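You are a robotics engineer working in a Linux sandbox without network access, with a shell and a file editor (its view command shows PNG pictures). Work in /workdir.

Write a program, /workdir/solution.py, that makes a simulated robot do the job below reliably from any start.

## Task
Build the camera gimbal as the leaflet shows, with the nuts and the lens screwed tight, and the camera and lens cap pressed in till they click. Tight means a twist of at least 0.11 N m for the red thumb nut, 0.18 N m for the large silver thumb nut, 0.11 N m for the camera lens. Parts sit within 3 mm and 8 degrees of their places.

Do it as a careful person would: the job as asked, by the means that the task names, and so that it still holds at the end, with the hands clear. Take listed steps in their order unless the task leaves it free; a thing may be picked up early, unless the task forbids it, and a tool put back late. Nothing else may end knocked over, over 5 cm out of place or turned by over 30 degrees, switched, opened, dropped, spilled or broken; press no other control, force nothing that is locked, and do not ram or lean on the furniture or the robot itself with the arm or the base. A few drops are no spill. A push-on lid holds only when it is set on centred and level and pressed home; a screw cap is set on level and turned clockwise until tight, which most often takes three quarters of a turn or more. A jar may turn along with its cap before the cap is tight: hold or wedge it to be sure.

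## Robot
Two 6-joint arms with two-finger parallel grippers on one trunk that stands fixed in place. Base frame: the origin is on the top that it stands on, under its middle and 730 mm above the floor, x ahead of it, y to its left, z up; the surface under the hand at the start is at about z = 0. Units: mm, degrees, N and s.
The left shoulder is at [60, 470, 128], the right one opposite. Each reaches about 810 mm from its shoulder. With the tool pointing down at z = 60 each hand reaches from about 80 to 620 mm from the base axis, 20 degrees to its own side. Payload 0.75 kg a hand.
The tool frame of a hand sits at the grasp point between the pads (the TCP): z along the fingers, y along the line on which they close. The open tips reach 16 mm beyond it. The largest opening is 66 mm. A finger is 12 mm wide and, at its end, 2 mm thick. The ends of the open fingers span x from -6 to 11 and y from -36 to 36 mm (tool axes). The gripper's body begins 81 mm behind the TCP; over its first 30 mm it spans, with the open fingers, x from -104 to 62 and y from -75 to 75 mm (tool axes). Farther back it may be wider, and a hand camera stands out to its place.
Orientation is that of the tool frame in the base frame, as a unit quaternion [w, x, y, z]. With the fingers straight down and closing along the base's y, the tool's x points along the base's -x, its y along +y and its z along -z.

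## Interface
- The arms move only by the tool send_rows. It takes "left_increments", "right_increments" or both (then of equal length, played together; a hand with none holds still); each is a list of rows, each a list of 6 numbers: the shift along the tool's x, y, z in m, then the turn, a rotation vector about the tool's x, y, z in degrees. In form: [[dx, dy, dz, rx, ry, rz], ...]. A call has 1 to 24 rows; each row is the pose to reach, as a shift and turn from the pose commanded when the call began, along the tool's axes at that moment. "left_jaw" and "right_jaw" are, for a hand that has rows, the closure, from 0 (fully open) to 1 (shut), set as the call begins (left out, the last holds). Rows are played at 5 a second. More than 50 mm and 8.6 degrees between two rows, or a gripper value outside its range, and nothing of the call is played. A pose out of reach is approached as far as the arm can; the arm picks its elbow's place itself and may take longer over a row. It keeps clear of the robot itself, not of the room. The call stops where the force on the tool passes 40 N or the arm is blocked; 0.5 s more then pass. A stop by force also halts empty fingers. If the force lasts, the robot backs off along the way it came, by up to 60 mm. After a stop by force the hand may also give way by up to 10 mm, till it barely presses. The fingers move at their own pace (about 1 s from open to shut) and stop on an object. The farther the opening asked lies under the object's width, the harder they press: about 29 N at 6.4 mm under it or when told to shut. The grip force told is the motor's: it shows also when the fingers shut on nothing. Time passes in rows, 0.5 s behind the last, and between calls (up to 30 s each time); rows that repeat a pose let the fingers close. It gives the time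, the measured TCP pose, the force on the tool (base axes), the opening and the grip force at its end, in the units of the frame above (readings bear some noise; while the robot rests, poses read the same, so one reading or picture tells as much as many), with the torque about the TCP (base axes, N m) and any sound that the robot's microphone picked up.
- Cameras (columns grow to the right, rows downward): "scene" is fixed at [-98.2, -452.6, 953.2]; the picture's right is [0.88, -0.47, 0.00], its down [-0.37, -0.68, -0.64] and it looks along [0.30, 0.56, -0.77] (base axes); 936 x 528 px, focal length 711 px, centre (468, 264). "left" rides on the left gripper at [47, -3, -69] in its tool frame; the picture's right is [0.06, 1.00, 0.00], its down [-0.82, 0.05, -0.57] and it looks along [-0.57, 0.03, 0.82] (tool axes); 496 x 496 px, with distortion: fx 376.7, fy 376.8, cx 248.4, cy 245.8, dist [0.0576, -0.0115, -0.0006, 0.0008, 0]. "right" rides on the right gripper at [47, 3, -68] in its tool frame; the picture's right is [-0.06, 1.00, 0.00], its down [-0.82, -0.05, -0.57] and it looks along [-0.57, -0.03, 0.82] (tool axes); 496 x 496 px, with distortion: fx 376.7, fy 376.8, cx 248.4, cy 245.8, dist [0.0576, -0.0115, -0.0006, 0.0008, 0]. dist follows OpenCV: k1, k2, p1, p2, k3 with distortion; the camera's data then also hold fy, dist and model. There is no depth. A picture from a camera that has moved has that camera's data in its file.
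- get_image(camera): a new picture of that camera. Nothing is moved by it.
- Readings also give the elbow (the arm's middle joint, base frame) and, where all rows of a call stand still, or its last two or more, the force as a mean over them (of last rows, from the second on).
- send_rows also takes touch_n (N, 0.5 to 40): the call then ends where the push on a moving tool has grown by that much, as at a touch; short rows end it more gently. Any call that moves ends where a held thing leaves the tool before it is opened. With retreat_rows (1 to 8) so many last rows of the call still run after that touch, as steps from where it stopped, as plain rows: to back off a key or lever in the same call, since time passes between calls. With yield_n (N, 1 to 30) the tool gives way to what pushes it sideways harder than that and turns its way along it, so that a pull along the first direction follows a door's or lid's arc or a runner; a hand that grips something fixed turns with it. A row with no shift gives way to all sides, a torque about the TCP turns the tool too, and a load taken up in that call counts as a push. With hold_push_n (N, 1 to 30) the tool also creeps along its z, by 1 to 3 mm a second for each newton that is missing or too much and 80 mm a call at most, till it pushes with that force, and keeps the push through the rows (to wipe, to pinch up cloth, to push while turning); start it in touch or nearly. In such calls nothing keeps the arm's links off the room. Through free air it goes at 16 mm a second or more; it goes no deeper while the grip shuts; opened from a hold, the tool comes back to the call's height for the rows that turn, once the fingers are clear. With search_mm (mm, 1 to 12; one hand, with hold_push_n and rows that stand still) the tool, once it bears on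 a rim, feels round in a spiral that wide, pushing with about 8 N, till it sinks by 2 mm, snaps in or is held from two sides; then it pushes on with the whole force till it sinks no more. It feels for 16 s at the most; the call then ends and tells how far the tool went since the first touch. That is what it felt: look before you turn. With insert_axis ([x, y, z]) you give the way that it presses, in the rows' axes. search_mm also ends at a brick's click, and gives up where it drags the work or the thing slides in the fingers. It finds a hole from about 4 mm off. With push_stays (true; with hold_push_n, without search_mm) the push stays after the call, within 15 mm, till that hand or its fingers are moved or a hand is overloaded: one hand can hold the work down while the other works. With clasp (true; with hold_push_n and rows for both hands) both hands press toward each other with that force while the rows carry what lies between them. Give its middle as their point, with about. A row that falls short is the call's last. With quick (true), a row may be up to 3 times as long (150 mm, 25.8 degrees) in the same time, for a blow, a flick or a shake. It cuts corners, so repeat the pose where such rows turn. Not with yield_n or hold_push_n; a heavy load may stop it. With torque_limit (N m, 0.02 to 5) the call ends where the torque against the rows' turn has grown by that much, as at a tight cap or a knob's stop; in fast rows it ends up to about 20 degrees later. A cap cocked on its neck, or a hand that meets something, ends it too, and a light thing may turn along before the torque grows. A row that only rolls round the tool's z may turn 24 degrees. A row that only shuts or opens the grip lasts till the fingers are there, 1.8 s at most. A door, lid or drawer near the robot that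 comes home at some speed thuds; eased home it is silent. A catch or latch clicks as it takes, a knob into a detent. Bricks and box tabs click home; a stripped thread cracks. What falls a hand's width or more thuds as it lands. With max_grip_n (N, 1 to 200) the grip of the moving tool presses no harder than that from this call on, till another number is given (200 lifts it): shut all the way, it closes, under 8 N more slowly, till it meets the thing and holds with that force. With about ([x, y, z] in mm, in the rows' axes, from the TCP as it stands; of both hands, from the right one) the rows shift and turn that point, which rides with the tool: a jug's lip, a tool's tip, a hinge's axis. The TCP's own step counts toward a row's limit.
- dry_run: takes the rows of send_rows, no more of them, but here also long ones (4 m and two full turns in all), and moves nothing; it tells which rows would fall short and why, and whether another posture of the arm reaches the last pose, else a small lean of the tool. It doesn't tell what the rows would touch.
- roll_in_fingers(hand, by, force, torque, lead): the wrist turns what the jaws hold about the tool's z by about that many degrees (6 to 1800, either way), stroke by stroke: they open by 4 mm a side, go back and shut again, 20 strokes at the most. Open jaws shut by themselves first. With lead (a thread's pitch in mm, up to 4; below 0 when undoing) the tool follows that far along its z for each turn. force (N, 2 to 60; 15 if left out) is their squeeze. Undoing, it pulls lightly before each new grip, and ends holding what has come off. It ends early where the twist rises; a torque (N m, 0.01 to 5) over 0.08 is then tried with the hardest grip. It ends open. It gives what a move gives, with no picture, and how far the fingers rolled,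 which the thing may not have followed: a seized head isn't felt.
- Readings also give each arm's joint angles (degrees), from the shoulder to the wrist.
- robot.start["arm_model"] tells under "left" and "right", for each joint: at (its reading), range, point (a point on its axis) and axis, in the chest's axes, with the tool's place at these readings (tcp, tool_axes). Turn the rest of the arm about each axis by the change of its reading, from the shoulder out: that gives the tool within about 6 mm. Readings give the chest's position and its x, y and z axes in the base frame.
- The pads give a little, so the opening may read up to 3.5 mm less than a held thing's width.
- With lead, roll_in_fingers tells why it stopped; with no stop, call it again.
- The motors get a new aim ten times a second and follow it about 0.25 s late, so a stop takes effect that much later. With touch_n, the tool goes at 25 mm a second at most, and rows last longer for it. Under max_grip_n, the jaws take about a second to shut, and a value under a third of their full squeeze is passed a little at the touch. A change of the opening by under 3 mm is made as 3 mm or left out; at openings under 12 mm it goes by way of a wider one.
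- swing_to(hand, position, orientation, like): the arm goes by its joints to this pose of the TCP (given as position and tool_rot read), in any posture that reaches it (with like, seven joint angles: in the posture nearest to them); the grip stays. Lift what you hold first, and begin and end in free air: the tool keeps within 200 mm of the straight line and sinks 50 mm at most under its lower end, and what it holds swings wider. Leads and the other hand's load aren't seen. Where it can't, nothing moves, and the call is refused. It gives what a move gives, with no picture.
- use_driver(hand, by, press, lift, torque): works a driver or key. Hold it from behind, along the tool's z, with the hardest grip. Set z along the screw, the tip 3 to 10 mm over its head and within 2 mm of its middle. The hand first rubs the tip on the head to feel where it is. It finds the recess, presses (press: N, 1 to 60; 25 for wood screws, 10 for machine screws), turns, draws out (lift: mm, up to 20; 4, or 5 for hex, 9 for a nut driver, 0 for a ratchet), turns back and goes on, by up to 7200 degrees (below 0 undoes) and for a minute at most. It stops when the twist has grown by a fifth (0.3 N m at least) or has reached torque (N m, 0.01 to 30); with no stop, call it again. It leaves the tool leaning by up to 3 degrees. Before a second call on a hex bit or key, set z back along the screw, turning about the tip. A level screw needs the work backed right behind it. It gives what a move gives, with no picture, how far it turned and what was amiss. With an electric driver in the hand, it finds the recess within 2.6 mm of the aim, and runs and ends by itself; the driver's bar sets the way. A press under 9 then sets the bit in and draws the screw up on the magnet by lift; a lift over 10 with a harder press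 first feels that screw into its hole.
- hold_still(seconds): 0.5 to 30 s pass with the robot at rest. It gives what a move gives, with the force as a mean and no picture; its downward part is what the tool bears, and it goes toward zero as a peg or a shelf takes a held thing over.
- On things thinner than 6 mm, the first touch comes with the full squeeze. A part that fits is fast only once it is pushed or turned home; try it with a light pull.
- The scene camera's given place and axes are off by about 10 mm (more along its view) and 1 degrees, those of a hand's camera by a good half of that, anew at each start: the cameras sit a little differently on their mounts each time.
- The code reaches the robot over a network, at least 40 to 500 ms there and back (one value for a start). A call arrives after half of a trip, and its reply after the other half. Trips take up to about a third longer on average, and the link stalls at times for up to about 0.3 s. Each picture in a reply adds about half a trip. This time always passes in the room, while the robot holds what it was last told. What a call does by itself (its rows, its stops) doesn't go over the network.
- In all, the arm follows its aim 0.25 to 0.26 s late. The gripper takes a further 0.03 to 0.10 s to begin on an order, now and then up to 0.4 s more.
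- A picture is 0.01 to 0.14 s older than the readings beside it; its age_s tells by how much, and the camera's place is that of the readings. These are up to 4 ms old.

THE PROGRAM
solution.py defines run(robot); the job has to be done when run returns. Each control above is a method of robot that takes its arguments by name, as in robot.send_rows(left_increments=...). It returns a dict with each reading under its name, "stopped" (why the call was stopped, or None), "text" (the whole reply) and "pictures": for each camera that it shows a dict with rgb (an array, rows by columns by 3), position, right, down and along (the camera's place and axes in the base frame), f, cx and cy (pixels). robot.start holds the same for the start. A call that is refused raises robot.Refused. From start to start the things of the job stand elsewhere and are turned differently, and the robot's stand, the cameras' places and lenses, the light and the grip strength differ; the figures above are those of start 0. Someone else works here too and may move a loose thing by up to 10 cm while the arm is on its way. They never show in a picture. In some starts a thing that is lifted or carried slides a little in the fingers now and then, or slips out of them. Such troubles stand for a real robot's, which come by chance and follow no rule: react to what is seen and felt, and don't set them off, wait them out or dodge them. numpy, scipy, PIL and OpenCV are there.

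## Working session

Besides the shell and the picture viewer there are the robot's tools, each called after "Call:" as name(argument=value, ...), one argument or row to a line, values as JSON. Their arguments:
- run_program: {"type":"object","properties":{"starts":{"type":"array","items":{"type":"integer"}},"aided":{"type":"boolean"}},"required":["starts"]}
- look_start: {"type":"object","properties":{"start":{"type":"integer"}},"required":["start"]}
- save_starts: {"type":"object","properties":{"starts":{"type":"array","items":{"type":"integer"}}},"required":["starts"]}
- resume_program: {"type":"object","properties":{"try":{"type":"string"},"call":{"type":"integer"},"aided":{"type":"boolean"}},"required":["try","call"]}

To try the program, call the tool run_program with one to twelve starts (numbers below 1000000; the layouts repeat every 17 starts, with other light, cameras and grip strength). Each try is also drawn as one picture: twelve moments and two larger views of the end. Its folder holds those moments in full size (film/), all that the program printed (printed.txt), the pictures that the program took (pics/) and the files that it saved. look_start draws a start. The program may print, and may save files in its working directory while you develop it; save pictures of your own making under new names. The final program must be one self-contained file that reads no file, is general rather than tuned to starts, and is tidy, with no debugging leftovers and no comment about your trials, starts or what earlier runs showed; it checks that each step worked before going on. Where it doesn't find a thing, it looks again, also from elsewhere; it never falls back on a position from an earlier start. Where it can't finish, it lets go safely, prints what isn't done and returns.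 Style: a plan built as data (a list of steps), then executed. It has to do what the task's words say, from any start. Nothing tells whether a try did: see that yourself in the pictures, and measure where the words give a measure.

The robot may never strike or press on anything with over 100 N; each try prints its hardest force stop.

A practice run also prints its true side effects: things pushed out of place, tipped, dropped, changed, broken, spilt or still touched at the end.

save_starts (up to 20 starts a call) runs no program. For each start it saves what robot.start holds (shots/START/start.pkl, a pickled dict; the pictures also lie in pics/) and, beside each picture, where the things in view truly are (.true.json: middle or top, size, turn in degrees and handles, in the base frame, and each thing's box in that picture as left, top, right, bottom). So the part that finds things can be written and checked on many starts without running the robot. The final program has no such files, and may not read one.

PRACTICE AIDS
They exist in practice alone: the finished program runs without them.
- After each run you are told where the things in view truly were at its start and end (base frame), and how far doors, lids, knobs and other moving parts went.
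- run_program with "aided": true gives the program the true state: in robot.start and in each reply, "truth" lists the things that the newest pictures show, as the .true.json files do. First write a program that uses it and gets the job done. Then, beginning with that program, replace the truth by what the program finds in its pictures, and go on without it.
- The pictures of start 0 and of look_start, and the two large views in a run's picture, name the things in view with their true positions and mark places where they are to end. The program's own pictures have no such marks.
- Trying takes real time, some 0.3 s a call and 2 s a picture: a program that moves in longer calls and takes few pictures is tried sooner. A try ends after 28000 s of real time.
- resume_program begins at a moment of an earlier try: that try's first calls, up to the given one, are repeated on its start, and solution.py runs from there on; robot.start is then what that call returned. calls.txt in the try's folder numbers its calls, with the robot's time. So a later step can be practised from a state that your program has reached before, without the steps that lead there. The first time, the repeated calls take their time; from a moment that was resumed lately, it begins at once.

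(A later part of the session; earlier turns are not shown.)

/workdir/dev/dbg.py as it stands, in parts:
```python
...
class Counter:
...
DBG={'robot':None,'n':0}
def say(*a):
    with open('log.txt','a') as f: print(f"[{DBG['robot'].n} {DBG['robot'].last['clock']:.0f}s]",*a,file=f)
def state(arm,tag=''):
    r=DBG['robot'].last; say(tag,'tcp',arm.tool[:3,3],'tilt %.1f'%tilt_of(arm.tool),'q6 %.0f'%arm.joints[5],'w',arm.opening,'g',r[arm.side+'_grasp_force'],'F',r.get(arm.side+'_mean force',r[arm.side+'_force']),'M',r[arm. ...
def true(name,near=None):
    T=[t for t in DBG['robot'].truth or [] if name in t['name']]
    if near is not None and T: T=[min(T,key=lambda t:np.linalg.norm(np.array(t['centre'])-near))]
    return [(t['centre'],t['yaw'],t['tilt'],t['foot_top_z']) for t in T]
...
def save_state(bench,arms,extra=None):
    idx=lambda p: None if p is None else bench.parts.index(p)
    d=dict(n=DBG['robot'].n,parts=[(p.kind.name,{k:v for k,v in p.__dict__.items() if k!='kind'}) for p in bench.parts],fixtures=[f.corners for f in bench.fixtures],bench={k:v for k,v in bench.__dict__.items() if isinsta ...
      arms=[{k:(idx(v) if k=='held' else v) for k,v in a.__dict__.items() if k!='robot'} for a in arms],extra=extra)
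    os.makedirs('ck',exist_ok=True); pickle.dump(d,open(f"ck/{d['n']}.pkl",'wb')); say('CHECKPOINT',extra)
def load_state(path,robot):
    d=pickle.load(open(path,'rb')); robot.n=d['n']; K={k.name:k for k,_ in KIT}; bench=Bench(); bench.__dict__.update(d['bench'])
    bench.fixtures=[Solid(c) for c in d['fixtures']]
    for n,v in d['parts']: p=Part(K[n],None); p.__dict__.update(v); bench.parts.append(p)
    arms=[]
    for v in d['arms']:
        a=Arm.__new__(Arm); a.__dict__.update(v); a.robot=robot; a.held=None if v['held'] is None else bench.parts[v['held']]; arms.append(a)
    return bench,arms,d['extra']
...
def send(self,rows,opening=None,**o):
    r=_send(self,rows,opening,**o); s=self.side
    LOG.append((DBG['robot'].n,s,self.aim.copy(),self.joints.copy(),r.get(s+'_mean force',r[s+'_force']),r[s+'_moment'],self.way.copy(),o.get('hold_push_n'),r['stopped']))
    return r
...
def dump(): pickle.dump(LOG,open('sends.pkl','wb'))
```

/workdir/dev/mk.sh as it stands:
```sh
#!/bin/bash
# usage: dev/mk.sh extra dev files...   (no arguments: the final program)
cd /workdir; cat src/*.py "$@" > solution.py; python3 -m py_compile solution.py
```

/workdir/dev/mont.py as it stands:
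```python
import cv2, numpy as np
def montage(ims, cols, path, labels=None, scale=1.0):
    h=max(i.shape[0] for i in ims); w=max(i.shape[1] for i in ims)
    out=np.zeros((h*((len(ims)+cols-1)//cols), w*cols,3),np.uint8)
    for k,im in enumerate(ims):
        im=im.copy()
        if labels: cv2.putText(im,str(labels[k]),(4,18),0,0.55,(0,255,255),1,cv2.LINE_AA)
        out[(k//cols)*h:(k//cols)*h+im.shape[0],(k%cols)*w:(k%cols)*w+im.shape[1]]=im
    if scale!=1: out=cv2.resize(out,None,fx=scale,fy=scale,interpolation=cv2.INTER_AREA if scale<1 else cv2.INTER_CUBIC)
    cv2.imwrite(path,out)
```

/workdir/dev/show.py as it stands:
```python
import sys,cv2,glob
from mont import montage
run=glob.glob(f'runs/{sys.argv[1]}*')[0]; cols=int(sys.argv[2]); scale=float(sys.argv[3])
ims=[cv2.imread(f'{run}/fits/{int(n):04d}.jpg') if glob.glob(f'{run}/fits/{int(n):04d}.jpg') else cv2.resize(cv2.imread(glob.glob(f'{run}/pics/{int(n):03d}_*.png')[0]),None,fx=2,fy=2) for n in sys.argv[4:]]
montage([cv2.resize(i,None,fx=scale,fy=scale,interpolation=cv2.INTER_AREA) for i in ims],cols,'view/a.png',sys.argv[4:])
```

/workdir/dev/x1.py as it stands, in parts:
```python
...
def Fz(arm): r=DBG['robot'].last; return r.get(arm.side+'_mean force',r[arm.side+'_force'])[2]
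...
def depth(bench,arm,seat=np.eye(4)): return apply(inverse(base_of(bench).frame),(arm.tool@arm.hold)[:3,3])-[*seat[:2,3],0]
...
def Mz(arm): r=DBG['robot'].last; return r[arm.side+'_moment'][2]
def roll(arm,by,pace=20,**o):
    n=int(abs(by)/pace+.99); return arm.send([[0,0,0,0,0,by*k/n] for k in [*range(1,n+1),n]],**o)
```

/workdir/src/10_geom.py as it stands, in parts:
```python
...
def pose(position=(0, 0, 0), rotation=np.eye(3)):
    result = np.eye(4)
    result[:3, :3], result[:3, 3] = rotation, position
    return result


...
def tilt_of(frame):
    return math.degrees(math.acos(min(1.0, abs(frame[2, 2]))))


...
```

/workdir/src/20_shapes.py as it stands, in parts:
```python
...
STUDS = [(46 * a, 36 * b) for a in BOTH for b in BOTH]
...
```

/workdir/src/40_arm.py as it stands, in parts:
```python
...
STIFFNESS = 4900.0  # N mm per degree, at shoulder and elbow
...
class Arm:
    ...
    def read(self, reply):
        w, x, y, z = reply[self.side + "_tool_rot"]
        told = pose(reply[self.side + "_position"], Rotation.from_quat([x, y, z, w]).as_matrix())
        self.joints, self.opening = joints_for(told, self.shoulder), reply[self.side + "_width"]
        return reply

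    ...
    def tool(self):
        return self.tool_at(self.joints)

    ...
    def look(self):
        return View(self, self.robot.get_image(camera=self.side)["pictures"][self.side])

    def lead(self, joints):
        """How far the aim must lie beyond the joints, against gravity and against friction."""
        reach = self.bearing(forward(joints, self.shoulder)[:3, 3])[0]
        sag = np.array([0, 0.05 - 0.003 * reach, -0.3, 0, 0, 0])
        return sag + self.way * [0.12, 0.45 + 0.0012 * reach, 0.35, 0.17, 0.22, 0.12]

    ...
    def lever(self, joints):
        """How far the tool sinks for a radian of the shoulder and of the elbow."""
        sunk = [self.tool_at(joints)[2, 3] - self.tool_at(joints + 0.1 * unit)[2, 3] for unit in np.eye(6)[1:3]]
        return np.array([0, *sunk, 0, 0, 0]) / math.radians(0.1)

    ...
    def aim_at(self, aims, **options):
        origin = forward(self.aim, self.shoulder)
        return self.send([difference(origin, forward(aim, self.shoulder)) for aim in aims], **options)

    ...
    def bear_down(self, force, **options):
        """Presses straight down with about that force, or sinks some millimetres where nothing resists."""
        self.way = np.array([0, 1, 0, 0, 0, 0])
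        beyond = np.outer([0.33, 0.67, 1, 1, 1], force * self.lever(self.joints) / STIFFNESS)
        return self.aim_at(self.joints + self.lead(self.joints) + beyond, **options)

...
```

View /workdir/start0/pics/000_scene.png

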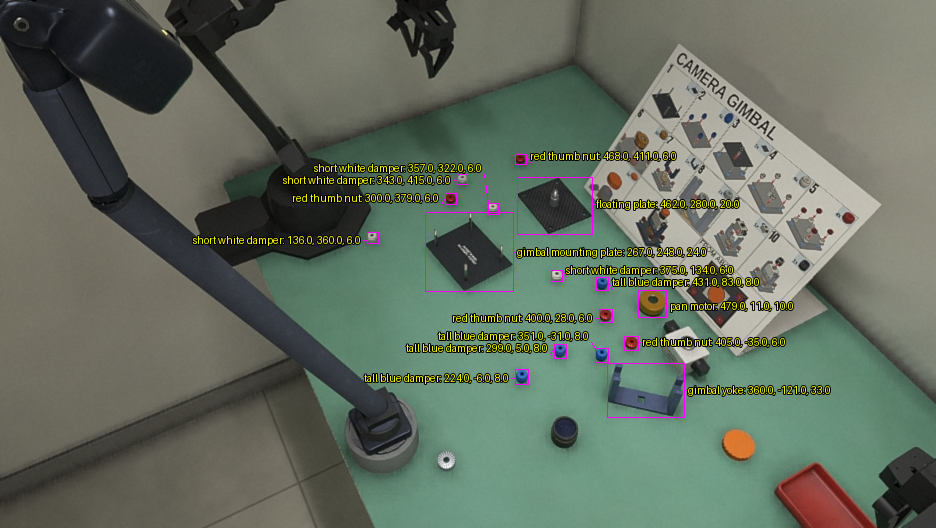

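```bash
cd /workdir; cat > dev/e17.py <<'EOF'
def run(robot):
    robot=DBG['robot']=Counter(robot); bench,arms,_=load_state('/workdir/runs/027_start0/ck/307.pkl',robot); L,R=arms
    seat=pose((*STUDS[0],37)); state(L,'start'); say(depth(bench,L,seat))
    roll(L,-0.1)
    for k in range(3):
        r=L.read(robot.roll_in_fingers(hand='left',by=720,force=15,torque=0.14,lead=1.5))
        say(r['text'][-900:]); state(L,'after'); say(depth(bench,L,seat)); L.look(); say(true('mounting'),true('red',L.tool[:3,3]))
        if 'tight' in r['text'] or r['stopped']: break
    dump()
EOF
dev/mk.sh dev/dbg.py dev/x1.py dev/e17.py; tail -20 runs/027_start0/log.txt
```

```text
[272 475s] true [] []
[272 475s] CHECKPOINT white
[276 480s]   fit spot q 0.83 n 88 at [299.57 379.09  -0.  ] moved [-0.43  0.09 -0.  ] [-0.  0. -0.]
[279 485s]   settle 1 [ 0.1  -0.29  0.59]
[284 494s]   fit check_hold q 0.66 n 65 at [204.02 245.99  74.26] moved [-0.07  0.22 -0.  ] [-0.  0. -0.]
[284 494s]   fit track q 0.60 n 375 at [227.28 193.28  -0.  ] moved [ 0.18  0.4  -0.  ] [-0.   -0.    0.03]
[284 494s]   fit local q 0.43 n 17 at [227.37 193.25  -0.  ] moved [ 0.09 -0.03 -0.  ] [ 0.  0. -0.]
[288 502s]   settle 3 [-0.02  0.36  0.31]
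[289 503s] dip [-0.07 -0.33 49.32] -> [ 0.75  0.31 45.8 ] F 2.4
[290 505s] dip 0 [ 0.7   1.03 43.29] F 1.2
[291 505s] CHECKPOINT redon
[293 509s] rolled -88.7 [ 1.42  1.39 42.2 ] 2.1 0.01
[295 512s] rolled -59.1 [ 1.55  1.4  42.  ] 5.6 0.03
[297 515s] rolled -29.7 [ 1.56  1.34 41.9 ] 5.1 0.04
[299 518s] rolled -0.1 [ 1.57  1.22 41.79] 4.5 0.05
[301 522s] rolled 29.6 [ 1.68  0.92 41.78] 4.0 0.08
[303 525s] rolled 59.1 [ 1.54  0.85 41.58] 8.6 0.04
[305 528s] rolled 89.0 [ 1.4   0.7  41.26] 8.6 0.03
[307 531s] rolled 119.0 [ 1.28  0.69 41.14] 9.0 0.02
[307 531s] CHECKPOINT redturned
```

Call:
resume_program(
  try="027_start0",
  call=307,
  aided=true,
)

```text
start 0: the program crashed; ended at 531 s after 0 calls; force stops 0; side effects: gb nut0 is still touched; picture: runs/028_start0/film.png
truly, at the start (base frame, mm): gimbal mounting plate middle [267.0, 248.0, 24.0], turned 96.0 degrees; tall blue damper middle [299.0, 5.0, 8.0], turned 125.0 degrees; short white damper middle [357.0, 322.0, 6.0], turned 93.0 degrees; tall blue damper middle [224.0, -6.0, 8.0], turned -95.0 degrees; short white damper middle [136.0, 360.0, 6.0], turned -109.0 degrees; tall blue damper middle [351.0, -31.0, 8.0], turned 71.0 degrees; short white damper middle [375.0, 134.0, 6.0], turned 172.0 degrees; tall blue damper middle [431.0, 83.0, 8.0], turned 125.0 degrees; short white damper middle [343.0, 415.0, 6.0], turned 126.0 degrees; floating plate middle [462.0, 280.0, 20.0], turned -90.0 degrees; pan motor middle [479.0, 11.0, 10.0], turned -144.0 degrees; gimbal yoke middle [360.0, -121.0, 33.0], turned 138.0 degrees; red thumb nut middle [300.0, 379.0, 6.0], turned 64.0 degrees; red thumb nut middle [400.0, 28.0, 6.0], turned -59.0 degrees; red thumb nut middle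 [405.0, -35.0, 6.0], turned 101.0 degrees; red thumb nut middle [468.0, 411.0, 6.0], turned -3.0 degrees
truly, at the end (base frame, mm): gimbal mounting plate middle [226.0, 195.0, 24.0], turned 75.0 degrees; short white damper middle [273.0, 230.0, 32.0], turned 72.0 degrees; tall blue damper middle [203.0, 248.0, 14.0], turned -86.0 degrees; short white damper middle [180.0, 160.0, 32.0], turned -116.0 degrees; tall blue damper middle [249.0, 142.0, 14.0], turned 86.0 degrees; short white damper middle [249.0, 141.0, 32.0], turned 156.0 degrees; tall blue damper middle [180.0, 160.0, 14.0], turned 107.0 degrees; short white damper middle [203.0, 248.0, 32.0], turned 81.0 degrees; floating plate middle [226.0, 195.0, 42.0], turned -105.0 degrees; pan motor middle [479.0, 11.0, 10.0], turned -144.0 degrees; gimbal yoke middle [360.0, -121.0, 33.0], turned 138.0 degrees; red thumb nut middle [203.0, 249.0, 48.0], turned -96.0 degrees; red thumb nut middle [400.0, 28.0, 6.0], turned -59.0 degrees; red thumb nut middle [405.0, -35.0, 6.0], turned 101.0 degrees; red thumb nut middle [468.0, 411.0, 6.0], turned -3.0 degrees; large silver thumb nut middle [63.0, -73.0, 7.0], turned -72.0 degrees
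Traceback (most recent call last):
  File "solution.py", line 1162, in run
    roll(L,-0.1)
    ~~~~^^^^^^^^
  File "solution.py", line 1158, in roll
    n=int(abs(by)/pace+.99); return arm.send([[0,0,0,0,0,by*k/n] for k in [*range(1,n+1),n]],**o)
                                                         ~~~~^~
ZeroDivisionError: float division by zero
```

```bash
cd /workdir; sed -i '/roll(L,-0.1)/d' dev/e17.py; dev/mk.sh dev/dbg.py dev/x1.py dev/e17.py
```

```text
(no output)
```

Call:
resume_program(
  try="027_start0",
  call=307,
  aided=true,
)

```text
start 0: the program ran to its end; ended at 680 s after 6 calls; force stops 0; side effects: gb nut0 is still touched; picture: runs/029_start0/film.png
truly, at the start (base frame, mm): gimbal mounting plate middle [267.0, 248.0, 24.0], turned 96.0 degrees; tall blue damper middle [299.0, 5.0, 8.0], turned 125.0 degrees; short white damper middle [357.0, 322.0, 6.0], turned 93.0 degrees; tall blue damper middle [224.0, -6.0, 8.0], turned -95.0 degrees; short white damper middle [136.0, 360.0, 6.0], turned -109.0 degrees; tall blue damper middle [351.0, -31.0, 8.0], turned 71.0 degrees; short white damper middle [375.0, 134.0, 6.0], turned 172.0 degrees; tall blue damper middle [431.0, 83.0, 8.0], turned 125.0 degrees; short white damper middle [343.0, 415.0, 6.0], turned 126.0 degrees; floating plate middle [462.0, 280.0, 20.0], turned -90.0 degrees; pan motor middle [479.0, 11.0, 10.0], turned -144.0 degrees; gimbal yoke middle [360.0, -121.0, 33.0], turned 138.0 degrees; red thumb nut middle [300.0, 379.0, 6.0], turned 64.0 degrees; red thumb nut middle [400.0, 28.0, 6.0], turned -59.0 degrees; red thumb nut middle [405.0, -35.0, 6.0], turned 101.0 degrees; red thumb nut middle [468.0, 411.0, 6.0], turned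 -3.0 degrees
truly, at the end (base frame, mm): gimbal mounting plate middle [223.0, 185.0, 24.0], turned 78.0 degrees; tall blue damper middle [267.0, 223.0, 14.0], turned 139.0 degrees; short white damper middle [268.0, 223.0, 32.0], turned 75.0 degrees; tall blue damper middle [197.0, 237.0, 14.0], turned -82.0 degrees; short white damper middle [179.0, 147.0, 32.0], turned -112.0 degrees; tall blue damper middle [249.0, 133.0, 14.0], turned 89.0 degrees; short white damper middle [249.0, 133.0, 32.0], turned 158.0 degrees; tall blue damper middle [179.0, 148.0, 14.0], turned 110.0 degrees; short white damper middle [197.0, 237.0, 32.0], turned 84.0 degrees; floating plate middle [223.0, 185.0, 42.0], turned -102.0 degrees; pan motor middle [479.0, 11.0, 10.0], turned -144.0 degrees; gimbal yoke middle [360.0, -121.0, 33.0], turned 138.0 degrees; red thumb nut middle [197.0, 237.0, 44.0], turned 134.0 degrees; red thumb nut middle [400.0, 28.0, 6.0], turned -59.0 degrees; red thumb nut middle [405.0, -35.0, 6.0], turned 101.0 degrees; red thumb nut middle [468.0, 411.0, 6.0], turned -3.0 degrees
```

```bash
cd /workdir; cat runs/029_start0/log.txt
```

```text
[307 531s] start tcp [202.82 247.89  60.94] tilt 1.4 q6 119 w 18.5 g 28.8 F [-3.0, 3.0, 8.1] M [-0.02, -0.1, 0.03] part [203.59 248.17  41.14]
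[307 531s] [ 1.28  0.69 41.14]
[308 578s]   > roll_in_fingers {'hand': 'left', 'by': 720, 'force': 15, 'torque': 0.14, 'lead': 1.5} ['fingers rolled: 720.0', 'strokes: 5']
[308 578s] clock: 578.4
left_position: [201.6, 249.4, 60.8]
left_tool_rot: [-0.011, 0.997, 0.071, -0.023]
left_force: [-0.4, 2.5, -1.2]
left_mean force: [-1.11, 1.67, -0.85]
left_moment: [-0.1, -0.04, -0.02]
left_width: 30.8
left_grasp_force: 0.1
left_joint angles: [55.9, -6.6, 0.0, 131.7, 2.1, 57.2, -117.1]
left_elbow: [73.8, 449.9, 433.2]
right_position: [395.9, -469.7, 204.5]
right_tool_rot: [-0.003, 0.0, 1.0, 0.001]
right_force: [0.2, -0.3, -0.4]
right_mean force: [0.06, 0.17, 0.08]
right_moment: [0.0, 0.01, -0.04]
right_width: 66.1
right_grasp_force: 0.1
right_joint angles: [0.0, -4.0, 0.0, 99.2, 0.1, 85.2, -0.1]
right_elbow: [99.0, -470.1, 430.9]
chest position: [-0.2, -0.0, 127.9]
chest axes: [[1.0, 0.0, 0.0], [0.0, 1.0, 0.0], [0.0, 0.0, 1.0]]
fingers rolled: 720.0
strokes: 5
[308 578s] after tcp [202.55 248.72  59.92] tilt 2.5 q6 117 w 30.8 g 0.1 F [-1.11, 1.67, -0.85] M [-0.1, -0.04, -0.02] part [203.07 249.34  40.13]
[308 578s] [ 2.29  1.49 40.13]
[309 578s] [([223.0, 196.0, 24.0], 74.0, 0, [0.0, 47.0])] [([201.0, 250.0, 47.0], -98.0, 0, [41.0, 53.0])]
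[310 626s]   > roll_in_fingers {'hand': 'left', 'by': 720, 'force': 15, 'torque': 0.14, 'lead': 1.5} ['fingers rolled: 720.0', 'strokes: 5']
[310 626s] clock: 626.3
left_position: [200.0, 249.0, 59.8]
left_tool_rot: [-0.01, 0.995, 0.091, -0.025]
left_force: [-0.9, 0.7, -0.5]
left_mean force: [-0.29, 0.84, -0.33]
left_moment: [0.0, -0.03, 0.02]
left_width: 29.7
left_grasp_force: 0.1
left_joint angles: [56.1, -6.5, 0.0, 131.9, 2.3, 57.0, -114.8]
left_elbow: [73.9, 449.1, 433.0]
right_position: [395.9, -469.7, 204.5]
right_tool_rot: [-0.003, 0.0, 1.0, 0.001]
right_force: [-0.2, -1.0, -0.4]
right_mean force: [-0.02, 0.0, -0.05]
right_moment: [0.01, -0.01, 0.0]
right_width: 66.1
right_grasp_force: 0.1
right_joint angles: [0.0, -4.0, 0.0, 99.2, 0.1, 85.2, -0.1]
right_elbow: [99.0, -470.1, 430.9]
chest position: [-0.2, -0.0, 127.9]
chest axes: [[1.0, 0.0, 0.0], [0.0, 1.0, 0.0], [0.0, 0.0, 1.0]]
fingers rolled: 720.0
strokes: 5
[310 626s] after tcp [200.94 248.34  58.89] tilt 2.6 q6 115 w 29.7 g 0.1 F [-0.29, 0.84, -0.33] M [0.0, -0.03, 0.02] part [201.37 248.93  39.1 ]
[310 626s] [ 1.47  3.03 39.1 ]
[311 626s] [([222.0, 195.0, 24.0], 73.0, 0, [0.0, 47.0])] [([201.0, 249.0, 45.0], -95.0, 0, [39.0, 51.0])]
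[312 679s]   > roll_in_fingers {'hand': 'left', 'by': 720, 'force': 15, 'torque': 0.14, 'lead': 1.5} ['fingers rolled: 497.0', 'strokes: 4', 'stopped: the grip shut on nothing']
[312 679s] clock: 679.2
left_position: [201.1, 250.8, 58.8]
left_tool_rot: [-0.024, 0.809, 0.588, -0.009]
left_force: [0.2, 0.3, 1.8]
left_mean force: [0.55, 0.43, 1.75]
left_moment: [0.01, 0.06, 0.02]
left_width: 0.0
left_grasp_force: 23.1
left_joint angles: [56.4, -6.4, 0.0, 131.9, 1.3, 57.2, -52.4]
left_elbow: [73.9, 449.1, 433.0]
right_position: [395.9, -469.7, 204.5]
right_tool_rot: [-0.003, 0.0, 1.0, 0.001]
right_force: [0.2, -0.2, 0.0]
right_mean force: [0.06, 0.23, -0.06]
right_moment: [0.01, 0.02, -0.02]
right_width: 66.1
right_grasp_force: 0.2
right_joint angles: [0.0, -4.0, 0.0, 99.2, 0.1, 85.2, -0.1]
right_elbow: [99.0, -470.1, 430.9]
chest position: [-0.2, -0.0, 127.9]
chest axes: [[1.0, 0.0, 0.0], [0.0, 1.0, 0.0], [0.0, 0.0, 1.0]]
fingers rolled: 497.0
strokes: 4
stopped: the grip shut on nothing
[312 679s] after tcp [202.08 250.1   57.95] tilt 2.8 q6 52 w 0.0 g 23.1 F [0.55, 0.43, 1.75] M [0.01, 0.06, 0.02] part [202.08 251.91  38.22]
[312 679s] [ 4.53  3.08 38.22]
[313 679s] [([223.0, 185.0, 24.0], 78.0, 0, [0.0, 47.0])] [([197.0, 237.0, 44.0], 134.0, 0, [38.0, 50.0])]
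```

```bash
cd /workdir; cat > dev/e18.py <<'EOF'
def q6path(arm,start,to,pace=23):
    n=int(abs(to-start[5])/pace)+1
    return [np.r_[start[:5],a] for a in np.linspace(start[5],to,n+1)[1:]]
def run(robot):
    robot=DBG['robot']=Counter(robot); bench,arms,_=load_state('/workdir/runs/027_start0/ck/307.pkl',robot); L,R=arms
    seat=pose((*STUDS[0],37)); state(L,'start'); say(depth(bench,L,seat))
    def rep(tag):
        L.look(); say(tag,'aim6 %.1f q6 %.1f'%(L.aim[5],L.joints[5]),depth(bench,L,seat),'tilt %.1f'%tilt_of(L.tool),'w',L.opening,'Fz',Fz(L),'Mz',Mz(L),true('mounting'),true('red',L.tool[:3,3]))
    for k in range(9):
        L.way=np.zeros(6); rest=L.joints+L.lead(L.joints)
        L.aim_at([np.r_[rest[:5],L.aim[5]]]*3+q6path(L,rest,-135),opening=27)
        rep('back')
        rest=L.aim.copy(); L.way=np.array([0,1,0,0,0,0]); push=L.joints+L.lead(L.joints)+5*L.lever(L.joints)/STIFFNESS; push[3:]=rest[3:]
        r=L.aim_at([rest]*4+[(rest+push)/2,push]+q6path(L,push,135),opening=0,max_grip_n=200,torque_limit=0.08)
        rep('turned')
        if r['stopped']: break
    save_state(bench,arms,'snug')
    L.bear_down(8)
    for k in range(25):
        if L.joints[5]>160: break
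        L.send([[0,0,0,0,0,3]]*3); rep('step')
    dump()
EOF
dev/mk.sh dev/dbg.py dev/x1.py dev/e18.py
```

```text
(no output)
```

Call:
resume_program(
  try="027_start0",
  call=307,
  aided=true,
)

```text
start 0: the program ran to its end; ended at 588 s after 55 calls; force stops 0; side effects: gb nut0 is still touched; picture: runs/030_start0/film.png
truly, at the start (base frame, mm): gimbal mounting plate middle [267.0, 248.0, 24.0], turned 96.0 degrees; tall blue damper middle [299.0, 5.0, 8.0], turned 125.0 degrees; short white damper middle [357.0, 322.0, 6.0], turned 93.0 degrees; tall blue damper middle [224.0, -6.0, 8.0], turned -95.0 degrees; short white damper middle [136.0, 360.0, 6.0], turned -109.0 degrees; tall blue damper middle [351.0, -31.0, 8.0], turned 71.0 degrees; short white damper middle [375.0, 134.0, 6.0], turned 172.0 degrees; tall blue damper middle [431.0, 83.0, 8.0], turned 125.0 degrees; short white damper middle [343.0, 415.0, 6.0], turned 126.0 degrees; floating plate middle [462.0, 280.0, 20.0], turned -90.0 degrees; pan motor middle [479.0, 11.0, 10.0], turned -144.0 degrees; gimbal yoke middle [360.0, -121.0, 33.0], turned 138.0 degrees; red thumb nut middle [300.0, 379.0, 6.0], turned 64.0 degrees; red thumb nut middle [400.0, 28.0, 6.0], turned -59.0 degrees; red thumb nut middle [405.0, -35.0, 6.0], turned 101.0 degrees; red thumb nut middle [468.0, 411.0, 6.0], turned -3.0 degrees
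truly, at the end (base frame, mm): gimbal mounting plate middle [226.0, 195.0, 24.0], turned 75.0 degrees; short white damper middle [273.0, 230.0, 32.0], turned 72.0 degrees; short white damper middle [179.0, 161.0, 32.0], turned -116.0 degrees; tall blue damper middle [249.0, 142.0, 14.0], turned 85.0 degrees; short white damper middle [249.0, 142.0, 32.0], turned 155.0 degrees; tall blue damper middle [179.0, 161.0, 14.0], turned 107.0 degrees; short white damper middle [203.0, 249.0, 32.0], turned 81.0 degrees; floating plate middle [226.0, 195.0, 42.0], turned -105.0 degrees; pan motor middle [479.0, 11.0, 10.0], turned -144.0 degrees; gimbal yoke middle [360.0, -121.0, 33.0], turned 138.0 degrees; red thumb nut middle [203.0, 249.0, 48.0], turned 16.0 degrees; red thumb nut middle [400.0, 28.0, 6.0], turned -59.0 degrees; red thumb nut middle [405.0, -35.0, 6.0], turned 101.0 degrees; red thumb nut middle [468.0, 411.0, 6.0], turned -3.0 degrees; large silver thumb nut middle [63.0, -73.0, 7.0], turned -72.0 degrees; survey camera middle [462.0, -90.0, 22.0], turned -94.0 degrees
```

```bash
cd /workdir; cat runs/030_start0/log.txt
```

```text
[307 531s] start tcp [202.82 247.89  60.94] tilt 1.4 q6 119 w 18.5 g 28.8 F [-3.0, 3.0, 8.1] M [-0.02, -0.1, 0.03] part [203.59 248.17  41.14]
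[307 531s] [ 1.28  0.69 41.14]
[309 535s] back aim6 -135.0 q6 -134.6 [ 0.73  1.56 40.86] tilt 1.6 w 26.6 Fz -0.7 Mz -0.03 [([226.0, 195.0, 24.0], 75.0, 0, [0.0, 47.0])] [([203.0, 249.0, 48.0], -96.0, 0, [42.0, 54.0])]
[310 540s]   > send_rows {'max_grip_n': 200, 'torque_limit': 0.08, 'left_jaw': 1.0} ['stopped in row 15 (left hand): the torque grew by the amount asked; the commanded pose is now the measured one']
[311 540s] turned aim6 42.0 q6 42.0 [ 2.93  1.37 39.98] tilt 1.5 w 18.9 Fz 2.3 Mz -0.05 [([226.0, 195.0, 24.0], 75.0, 0, [0.0, 47.0])] [([203.0, 249.0, 48.0], 90.0, 0, [42.0, 54.0])]
[311 540s] CHECKPOINT snug
[314 544s] step aim6 45.0 q6 43.8 [ 2.87  1.4  39.99] tilt 1.7 w 18.9 Fz 2.15 Mz 0.05 [([226.0, 195.0, 24.0], 75.0, 0, [0.0, 47.0])] [([203.0, 249.0, 48.0], 87.0, 0, [42.0, 54.0])]
[316 546s] step aim6 48.0 q6 47.1 [ 2.9   1.24 39.89] tilt 1.7 w 18.9 Fz 6.04 Mz 0.03 [([226.0, 195.0, 24.0], 75.0, 0, [0.0, 47.0])] [([203.0, 249.0, 48.0], 84.0, 0, [42.0, 54.0])]
[318 547s] step aim6 51.0 q6 50.2 [ 2.86  1.18 39.88] tilt 1.6 w 18.9 Fz 2.74 Mz 0.05 [([226.0, 195.0, 24.0], 75.0, 0, [0.0, 47.0])] [([203.0, 249.0, 48.0], 81.0, 0, [42.0, 54.0])]
[320 549s] step aim6 54.0 q6 52.7 [ 2.87  1.19 39.89] tilt 1.6 w 18.9 Fz 5.69 Mz 0.03 [([226.0, 195.0, 24.0], 75.0, 0, [0.0, 47.0])] [([203.0, 249.0, 48.0], 79.0, 0, [42.0, 54.0])]
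[322 551s] step aim6 57.0 q6 56.2 [ 2.82  1.07 39.88] tilt 1.6 w 18.9 Fz 3.66 Mz 0.01 [([226.0, 195.0, 24.0], 75.0, 0, [0.0, 47.0])] [([203.0, 249.0, 48.0], 75.0, 0, [42.0, 54.0])]
[324 553s] step aim6 60.0 q6 58.5 [ 2.82  1.08 39.88] tilt 1.6 w 18.9 Fz 2.84 Mz 0.06 [([226.0, 195.0, 24.0], 75.0, 0, [0.0, 47.0])] [([203.0, 249.0, 48.0], 73.0, 0, [42.0, 54.0])]
[326 554s] step aim6 63.0 q6 62.0 [ 2.91  0.98 39.88] tilt 1.6 w 18.9 Fz 3.44 Mz 0.03 [([226.0, 195.0, 24.0], 75.0, 0, [0.0, 47.0])] [([203.0, 249.0, 48.0], 70.0, 0, [42.0, 54.0])]
[328 556s] step aim6 66.0 q6 65.1 [ 2.91  0.92 39.78] tilt 1.7 w 18.9 Fz 8.88 Mz 0.0 [([226.0, 195.0, 24.0], 75.0, 0, [0.0, 47.0])] [([203.0, 249.0, 48.0], 66.0, 0, [42.0, 54.0])]
[330 558s] step aim6 69.0 q6 68.3 [ 2.85  0.87 39.87] tilt 1.6 w 18.9 Fz 2.06 Mz 0.05 [([226.0, 195.0, 24.0], 75.0, 0, [0.0, 47.0])] [([203.0, 249.0, 48.0], 64.0, 0, [42.0, 54.0])]
[332 560s] step aim6 72.0 q6 71.1 [ 2.86  0.78 39.78] tilt 1.6 w 18.9 Fz 6.1 Mz 0.0 [([226.0, 195.0, 24.0], 75.0, 0, [0.0, 47.0])] [([203.0, 249.0, 48.0], 60.0, 0, [42.0, 54.0])]
[334 562s] step aim6 75.0 q6 74.2 [ 2.77  0.79 39.77] tilt 1.6 w 18.9 Fz 4.41 Mz 0.0 [([226.0, 195.0, 24.0], 75.0, 0, [0.0, 47.0])] [([203.0, 249.0, 48.0], 58.0, 0, [42.0, 54.0])]
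[336 564s] step aim6 78.0 q6 76.8 [ 2.78  0.7  39.77] tilt 1.6 w 18.9 Fz 5.05 Mz 0.07 [([226.0, 195.0, 24.0], 75.0, 0, [0.0, 47.0])] [([203.0, 249.0, 48.0], 55.0, 0, [42.0, 54.0])]
[338 565s] step aim6 81.0 q6 80.3 [ 2.72  0.73 39.76] tilt 1.7 w 18.9 Fz 3.32 Mz 0.02 [([226.0, 195.0, 24.0], 75.0, 0, [0.0, 47.0])] [([203.0, 249.0, 48.0], 52.0, 0, [42.0, 54.0])]
[340 567s] step aim6 84.0 q6 82.6 [ 2.7   0.59 39.77] tilt 1.6 w 18.9 Fz 4.52 Mz 0.04 [([226.0, 195.0, 24.0], 75.0, 0, [0.0, 47.0])] [([203.0, 249.0, 48.0], 49.0, 0, [42.0, 54.0])]
[342 569s] step aim6 87.0 q6 86.2 [ 2.65  0.62 39.76] tilt 1.7 w 18.9 Fz 3.53 Mz 0.03 [([226.0, 195.0, 24.0], 75.0, 0, [0.0, 47.0])] [([203.0, 249.0, 48.0], 46.0, 0, [42.0, 54.0])]
[344 571s] step aim6 90.0 q6 89.0 [ 2.64  0.53 39.67] tilt 1.7 w 18.9 Fz 7.11 Mz -0.02 [([226.0, 195.0, 24.0], 75.0, 0, [0.0, 47.0])] [([203.0, 249.0, 48.0], 43.0, 0, [42.0, 54.0])]
[346 573s] step aim6 93.0 q6 92.6 [ 2.57  0.46 39.75] tilt 1.7 w 18.9 Fz 4.75 Mz 0.0 [([226.0, 195.0, 24.0], 75.0, 0, [0.0, 47.0])] [([203.0, 249.0, 48.0], 40.0, 0, [42.0, 54.0])]
[348 574s] step aim6 96.0 q6 94.7 [ 2.55  0.44 39.67] tilt 1.6 w 18.9 Fz 4.46 Mz 0.03 [([226.0, 195.0, 24.0], 75.0, 0, [0.0, 47.0])] [([203.0, 249.0, 48.0], 37.0, 0, [42.0, 54.0])]
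[350 576s] step aim6 99.0 q6 98.0 [ 2.5   0.44 39.66] tilt 1.7 w 18.9 Fz 3.62 Mz 0.0 [([226.0, 195.0, 24.0], 75.0, 0, [0.0, 47.0])] [([203.0, 249.0, 48.0], 34.0, 0, [42.0, 54.0])]
[352 578s] step aim6 102.0 q6 101.0 [ 2.43  0.4  39.66] tilt 1.6 w 18.9 Fz 6.74 Mz 0.03 [([226.0, 195.0, 24.0], 75.0, 0, [0.0, 47.0])] [([203.0, 249.0, 48.0], 31.0, 0, [42.0, 54.0])]
[354 580s] step aim6 105.0 q6 104.2 [ 2.41  0.31 39.66] tilt 1.7 w 18.9 Fz 3.86 Mz 0.02 [([226.0, 195.0, 24.0], 75.0, 0, [0.0, 47.0])] [([203.0, 249.0, 48.0], 28.0, 0, [42.0, 54.0])]
[356 582s] step aim6 108.0 q6 106.6 [ 2.37  0.34 39.66] tilt 1.7 w 18.9 Fz 5.66 Mz 0.02 [([226.0, 195.0, 24.0], 75.0, 0, [0.0, 47.0])] [([203.0, 249.0, 48.0], 26.0, 0, [42.0, 54.0])]
[358 584s] step aim6 111.0 q6 110.2 [ 2.28  0.34 39.65] tilt 1.7 w 18.9 Fz 3.83 Mz 0.0 [([226.0, 195.0, 24.0], 75.0, 0, [0.0, 47.0])] [([203.0, 249.0, 48.0], 22.0, 0, [42.0, 54.0])]
[360 586s] step aim6 114.0 q6 113.1 [ 2.21  0.31 39.55] tilt 1.6 w 18.5 Fz 7.02 Mz 0.04 [([226.0, 195.0, 24.0], 75.0, 0, [0.0, 47.0])] [([203.0, 249.0, 48.0], 19.0, 0, [42.0, 54.0])]
[362 587s] step aim6 117.0 q6 116.2 [ 2.17  0.29 39.55] tilt 1.6 w 18.5 Fz 7.93 Mz 0.02 [([226.0, 195.0, 24.0], 75.0, 0, [0.0, 47.0])] [([203.0, 249.0, 48.0], 16.0, 0, [42.0, 54.0])]
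```

```bash
cd /workdir; sed -i 's/torque_limit=0.08/torque_limit=0.16/; s/for k in range(9):/for k in range(12):/; s/for k in range(25):/for k in range(14):/' dev/e18.py; dev/mk.sh dev/dbg.py dev/x1.py dev/e18.py
```

```text
(no output)
```

Call:
resume_program(
  try="027_start0",
  call=307,
  aided=true,
)

```text
start 0: the program ran to its end; ended at 641 s after 61 calls; force stops 0; side effects: gb nut0 is still touched; picture: runs/031_start0/film.png
truly, at the start (base frame, mm): gimbal mounting plate middle [267.0, 248.0, 24.0], turned 96.0 degrees; tall blue damper middle [299.0, 5.0, 8.0], turned 125.0 degrees; short white damper middle [357.0, 322.0, 6.0], turned 93.0 degrees; tall blue damper middle [224.0, -6.0, 8.0], turned -95.0 degrees; short white damper middle [136.0, 360.0, 6.0], turned -109.0 degrees; tall blue damper middle [351.0, -31.0, 8.0], turned 71.0 degrees; short white damper middle [375.0, 134.0, 6.0], turned 172.0 degrees; tall blue damper middle [431.0, 83.0, 8.0], turned 125.0 degrees; short white damper middle [343.0, 415.0, 6.0], turned 126.0 degrees; floating plate middle [462.0, 280.0, 20.0], turned -90.0 degrees; pan motor middle [479.0, 11.0, 10.0], turned -144.0 degrees; gimbal yoke middle [360.0, -121.0, 33.0], turned 138.0 degrees; red thumb nut middle [300.0, 379.0, 6.0], turned 64.0 degrees; red thumb nut middle [400.0, 28.0, 6.0], turned -59.0 degrees; red thumb nut middle [405.0, -35.0, 6.0], turned 101.0 degrees; red thumb nut middle [468.0, 411.0, 6.0], turned -3.0 degrees
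truly, at the end (base frame, mm): gimbal mounting plate middle [215.0, 188.0, 24.0], turned 76.0 degrees; short white damper middle [261.0, 223.0, 32.0], turned 71.0 degrees; short white damper middle [169.0, 152.0, 32.0], turned -113.0 degrees; tall blue damper middle [238.0, 134.0, 14.0], turned 86.0 degrees; short white damper middle [238.0, 134.0, 32.0], turned 159.0 degrees; tall blue damper middle [168.0, 153.0, 14.0], turned 107.0 degrees; short white damper middle [191.0, 242.0, 32.0], turned 44.0 degrees; floating plate middle [214.0, 188.0, 42.0], turned -105.0 degrees; pan motor middle [479.0, 11.0, 10.0], turned -144.0 degrees; gimbal yoke middle [360.0, -121.0, 33.0], turned 138.0 degrees; red thumb nut middle [191.0, 242.0, 44.0], turned 94.0 degrees; red thumb nut middle [400.0, 28.0, 6.0], turned -59.0 degrees; red thumb nut middle [405.0, -35.0, 6.0], turned 101.0 degrees; red thumb nut middle [468.0, 411.0, 6.0], turned -3.0 degrees; large silver thumb nut middle [63.0, -73.0, 7.0], turned -72.0 degrees; survey camera middle [462.0, -90.0, 22.0], turned -94.0 degrees
```

```bash
cd /workdir; cat runs/031_start0/log.txt | sed 's/, 24.0\]//; s/, 0, \[0.0, 47.0\]//; s/\.0,/,/g'
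```

```text
[307 531s] start tcp [202.82 247.89  60.94] tilt 1.4 q6 119 w 18.5 g 28.8 F [-3, 3, 8.1] M [-0.02, -0.1, 0.03] part [203.59 248.17  41.14]
[307 531s] [ 1.28  0.69 41.14]
[309 535s] back aim6 -135.0 q6 -134.6 [ 0.73  1.56 40.86] tilt 1.6 w 26.6 Fz -0.7 Mz -0.03 [([226, 195, 75.0)] [([203, 249, 48.0], -96, 0, [42, 54.0])]
[311 542s] turned aim6 135.0 q6 134.3 [ 1.6   0.58 39.63] tilt 1.7 w 18.9 Fz 3.1 Mz 0.02 [([226, 195, 75.0)] [([203, 249, 48.0], -3, 0, [42, 54.0])]
[313 547s] back aim6 -135.0 q6 -134.1 [ 0.61  1.7  39.55] tilt 1.7 w 26.6 Fz -1.0 Mz 0.01 [([226, 195, 75.0)] [([203, 249, 48.0], -3, 0, [42, 54.0])]
[315 553s] turned aim6 135.0 q6 134.6 [ 1.96  0.65 38.42] tilt 1.9 w 18.5 Fz 2.3 Mz 0.05 [([226, 195, 75.0)] [([203, 249, 47.0], 92, 0, [41, 53.0])]
[317 558s] back aim6 -135.0 q6 -134.0 [ 1.05  2.26 38.54] tilt 2.1 w 26.6 Fz 0.1 Mz -0.02 [([226, 195, 75.0)] [([203, 249, 47.0], 92, 0, [41, 53.0])]
[319 563s] turned aim6 135.0 q6 134.4 [ 2.35  1.2  37.42] tilt 2.0 w 18.5 Fz 3.5 Mz 0.01 [([226, 196, 75.0)] [([203, 250, 46.0], -176, 0, [40, 52.0])]
[321 568s] back aim6 -135.0 q6 -134.5 [ 1.34  2.34 36.94] tilt 2.1 w 26.6 Fz -0.5 Mz -0.01 [([226, 196, 75.0)] [([203, 250, 46.0], -176, 0, [40, 52.0])]
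[323 574s] turned aim6 135.0 q6 134.4 [ 3.09  1.11 35.82] tilt 2.2 w 18.5 Fz 5.0 Mz 0.02 [([225, 196, 74.0)] [([203, 250, 46.0], -85, 0, [40, 52.0])]
[325 578s] back aim6 -135.0 q6 -134.2 [ 1.86  2.28 35.54] tilt 2.3 w 27.3 Fz -0.1 Mz -0.03 [([225, 196, 75.0)] [([203, 250, 46.0], -85, 0, [40, 52.0])]
[327 584s] turned aim6 135.0 q6 134.6 [ 3.76  0.99 34.52] tilt 2.5 w 18.5 Fz 1.9 Mz 0.01 [([225, 197, 74.0)] [([203, 251, 45.0], 5, 0, [39, 51.0])]
[329 589s] back aim6 -135.0 q6 -134.5 [ 2.9   1.83 34.64] tilt 2.5 w 27.3 Fz 0.0 Mz 0.01 [([225, 197, 74.0)] [([203, 251, 45.0], 5, 0, [39, 51.0])]
[331 594s] turned aim6 135.0 q6 133.9 [ 4.41  0.88 33.23] tilt 2.8 w 18.5 Fz 3.2 Mz 0.04 [([225, 197, 73, 0, [0, 48.0])] [([203, 252, 45.0], 96, 0, [39, 51.0])]
[333 599s] back aim6 -135.0 q6 -134.8 [ 4.3   1.83 33.25] tilt 2.9 w 27.3 Fz 0.1 Mz 0.02 [([225, 197, 73.0)] [([203, 251, 45.0], 95, 0, [39, 51.0])]
[335 604s] turned aim6 135.0 q6 134.2 [ 5.38  1.55 31.72] tilt 3.2 w 18.5 Fz 4.5 Mz 0.04 [([224, 198, 72.0)] [([204, 252, 44.0], -174, 0, [38, 50.0])]
[337 608s] back aim6 -135.0 q6 -134.7 [ 4.1   2.26 31.34] tilt 3.1 w 26.6 Fz -0.2 Mz 0.0 [([224, 198, 72.0)] [([204, 252, 44.0], -174, 0, [38, 50.0])]
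[338 613s]   > send_rows {'max_grip_n': 200, 'torque_limit': 0.16, 'left_jaw': 1.0} ['stopped in row 17 (left hand): the held thing left the tool; the commanded pose is now the measured one']
[339 613s] turned aim6 82.0 q6 82.0 [11.01  0.73 30.05] tilt 3.7 w 0.0 Fz -0.4 Mz 0.04 [([216, 187, 74.0)] [([195, 241, 44.0], 92, 0, [38, 50.0])]
[339 613s] CHECKPOINT snug
[342 617s] step aim6 85.0 q6 84.8 [11.01  0.97 29.74] tilt 3.8 w 0.0 Fz 0.37 Mz -0.02 [([216, 187, 74.0)] [([195, 241, 44.0], 92, 0, [38, 50.0])]
[344 619s] step aim6 88.0 q6 88.0 [10.55  0.71 29.52] tilt 3.6 w 0.0 Fz 1.39 Mz 0.03 [([216, 187, 74.0)] [([195, 241, 44.0], 92, 0, [38, 50.0])]
[346 621s] step aim6 91.0 q6 90.3 [11.06  0.4  29.23] tilt 3.8 w 0.0 Fz 0.31 Mz 0.04 [([216, 187, 74.0)] [([195, 241, 44.0], 92, 0, [38, 50.0])]
[348 622s] step aim6 94.0 q6 93.6 [11.16  0.25 29.22] tilt 3.9 w 0.0 Fz 1.23 Mz -0.01 [([216, 187, 74.0)] [([194, 241, 44.0], 92, 0, [38, 50.0])]
[350 624s] step aim6 97.0 q6 96.7 [11.28 -0.09 29.02] tilt 3.8 w 0.0 Fz 1.08 Mz 0.01 [([216, 187, 74.0)] [([194, 241, 44.0], 92, 0, [38, 50.0])]
[352 626s] step aim6 100.0 q6 99.9 [11.35 -0.12 29.03] tilt 3.8 w 0.0 Fz 1.73 Mz 0.05 [([216, 187, 74.0)] [([194, 241, 44.0], 92, 0, [38, 50.0])]
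[354 628s] step aim6 103.0 q6 102.8 [11.68  0.11 29.02] tilt 3.9 w 0.0 Fz 0.46 Mz 0.0 [([216, 187, 74.0)] [([194, 241, 44.0], 92, 0, [38, 50.0])]
[356 630s] step aim6 106.0 q6 105.3 [11.5  -0.28 28.92] tilt 3.8 w 0.0 Fz 3.01 Mz 0.04 [([216, 187, 74.0)] [([193, 241, 44.0], 92, 0, [38, 50.0])]
[358 632s] step aim6 109.0 q6 108.4 [11.44 -0.34 28.92] tilt 3.8 w 0.0 Fz 2.04 Mz -0.01 [([215, 187, 75.0)] [([193, 241, 44.0], 93, 0, [38, 50.0])]
[360 633s] step aim6 112.0 q6 111.6 [11.11 -0.16 28.9 ] tilt 3.8 w 0.0 Fz 2.18 Mz 0.0 [([215, 188, 75.0)] [([192, 241, 44.0], 93, 0, [38, 50.0])]
[362 635s] step aim6 115.0 q6 114.7 [11.15 -0.09 29.01] tilt 3.8 w 0.0 Fz 0.98 Mz 0.0 [([215, 188, 75.0)] [([192, 242, 44.0], 93, 0, [38, 50.0])]
[364 637s] step aim6 118.0 q6 117.6 [10.94  0.04 28.9 ] tilt 3.8 w 0.0 Fz 1.11 Mz 0.0 [([215, 188, 76.0)] [([191, 242, 44.0], 94, 0, [38, 50.0])]
[366 639s] step aim6 121.0 q6 120.7 [10.9   0.05 28.9 ] tilt 3.8 w 0.0 Fz 0.64 Mz -0.03 [([215, 188, 76.0)] [([191, 242, 44.0], 94, 0, [38, 50.0])]
[368 641s] step aim6 124.0 q6 123.5 [11.04  0.2  28.8 ] tilt 3.9 w 0.0 Fz 0.96 Mz 0.0 [([215, 188, 76.0)] [([191, 242, 44.0], 94, 0, [38, 50.0])]
```

```bash
cd /workdir; python3 dev/show.py 031 3 0.5 309 311 333 335 337 339
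```

```text
Traceback (most recent call last):
  File "/workdir/dev/show.py", line 4, in <module>
    ims=[cv2.imread(f'{run}/fits/{int(n):04d}.jpg') if glob.glob(f'{run}/fits/{int(n):04d}.jpg') else cv2.resize(cv2.imread(glob.glob(f'{run}/pics/{int(n):03d}_*.png')[0]),None,fx=2,fy=2) for n in sys.argv[4:]]
                                                                                                                            ~~~~~~~~~~~~~~~~~~~~~~~~~~~~~~~~~~~~~~~~~~~^^^
IndexError: list index out of range
```

View /workdir/view/a.png

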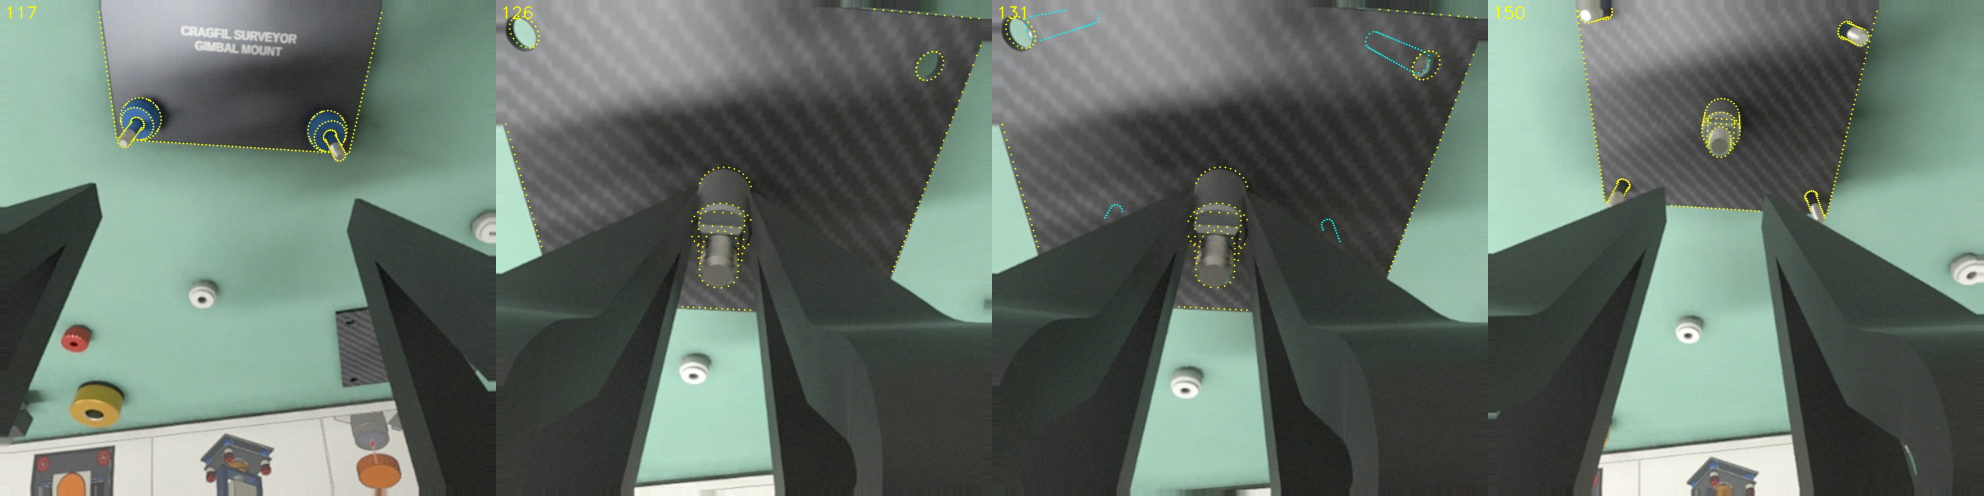

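```bash
cd /workdir; ls runs/031_start0/pics | head -40 | tr '\n' ' '; ls runs/031_start0; head -5 runs/031_start0/calls.txt | cut -c1-200; tail -3 runs/031_start0/calls.txt | cut -c1-200
```

```text
360_left.json 360_left.png 362_left.json 362_left.png 364_left.json 364_left.png 366_left.json 366_left.png 368_left.json 368_left.png 371_left.json 371_left.png 373_left.json 373_left.png 375_left.json 375_left.png 377_left.json 377_left.png 379_left.json 379_left.png 382_left.json 382_left.png 384_left.json 384_left.png 386_left.json 386_left.png 388_left.json 388_left.png 390_left.json 390_left.png 392_left.json 392_left.png 395_left.json 395_left.png 397_left.json 397_left.png 400_left.json 400_left.png 402_left.json 402_left.png calls.txt
ck
film
film.png
log.txt
pics
printed.txt
sends.pkl
solution.py
1 0.9 s swing_to
2 4.0 s send_rows
3 4.3 s get_image
4 6.3 s send_rows
5 8.2 s send_rows
366 639.1 s get_image
367 640.7 s send_rows
368 640.9 s get_image
```

```bash
cd /workdir; cat > dev/show.py <<'EOF'
import sys,cv2,glob,os
from mont import montage
run=glob.glob(f'runs/{sys.argv[1]}*')[0]; cols=int(sys.argv[2]); scale=float(sys.argv[3])
calls=[int(l.split()[0]) for l in open(run+'/calls.txt') if 'get_image' in l]; pics=sorted([p for p in glob.glob(run+'/pics/*.png') if int(os.path.basename(p).split('_')[0])>0],key=lambda p:int(os.path.basename(p).split('_')[0]))
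P=dict(zip(calls[::-1],pics[::-1]))
if os.path.exists('view/a.png'): os.remove('view/a.png')
ims=[cv2.imread(f'{run}/fits/{int(n):04d}.jpg') if glob.glob(f'{run}/fits/{int(n):04d}.jpg') else cv2.resize((255*(cv2.imread(P[int(n)])/255.)**.7).astype('uint8'),None,fx=2,fy=2) for n in sys.argv[4:]]
montage([cv2.resize(i,None,fx=scale,fy=scale,interpolation=cv2.INTER_AREA) for i in ims],cols,'view/a.png',sys.argv[4:])
EOF
python3 dev/show.py 031 3 0.5 309 311 333 335 337 339; ls view/a.png
```

```text
view/a.png
```

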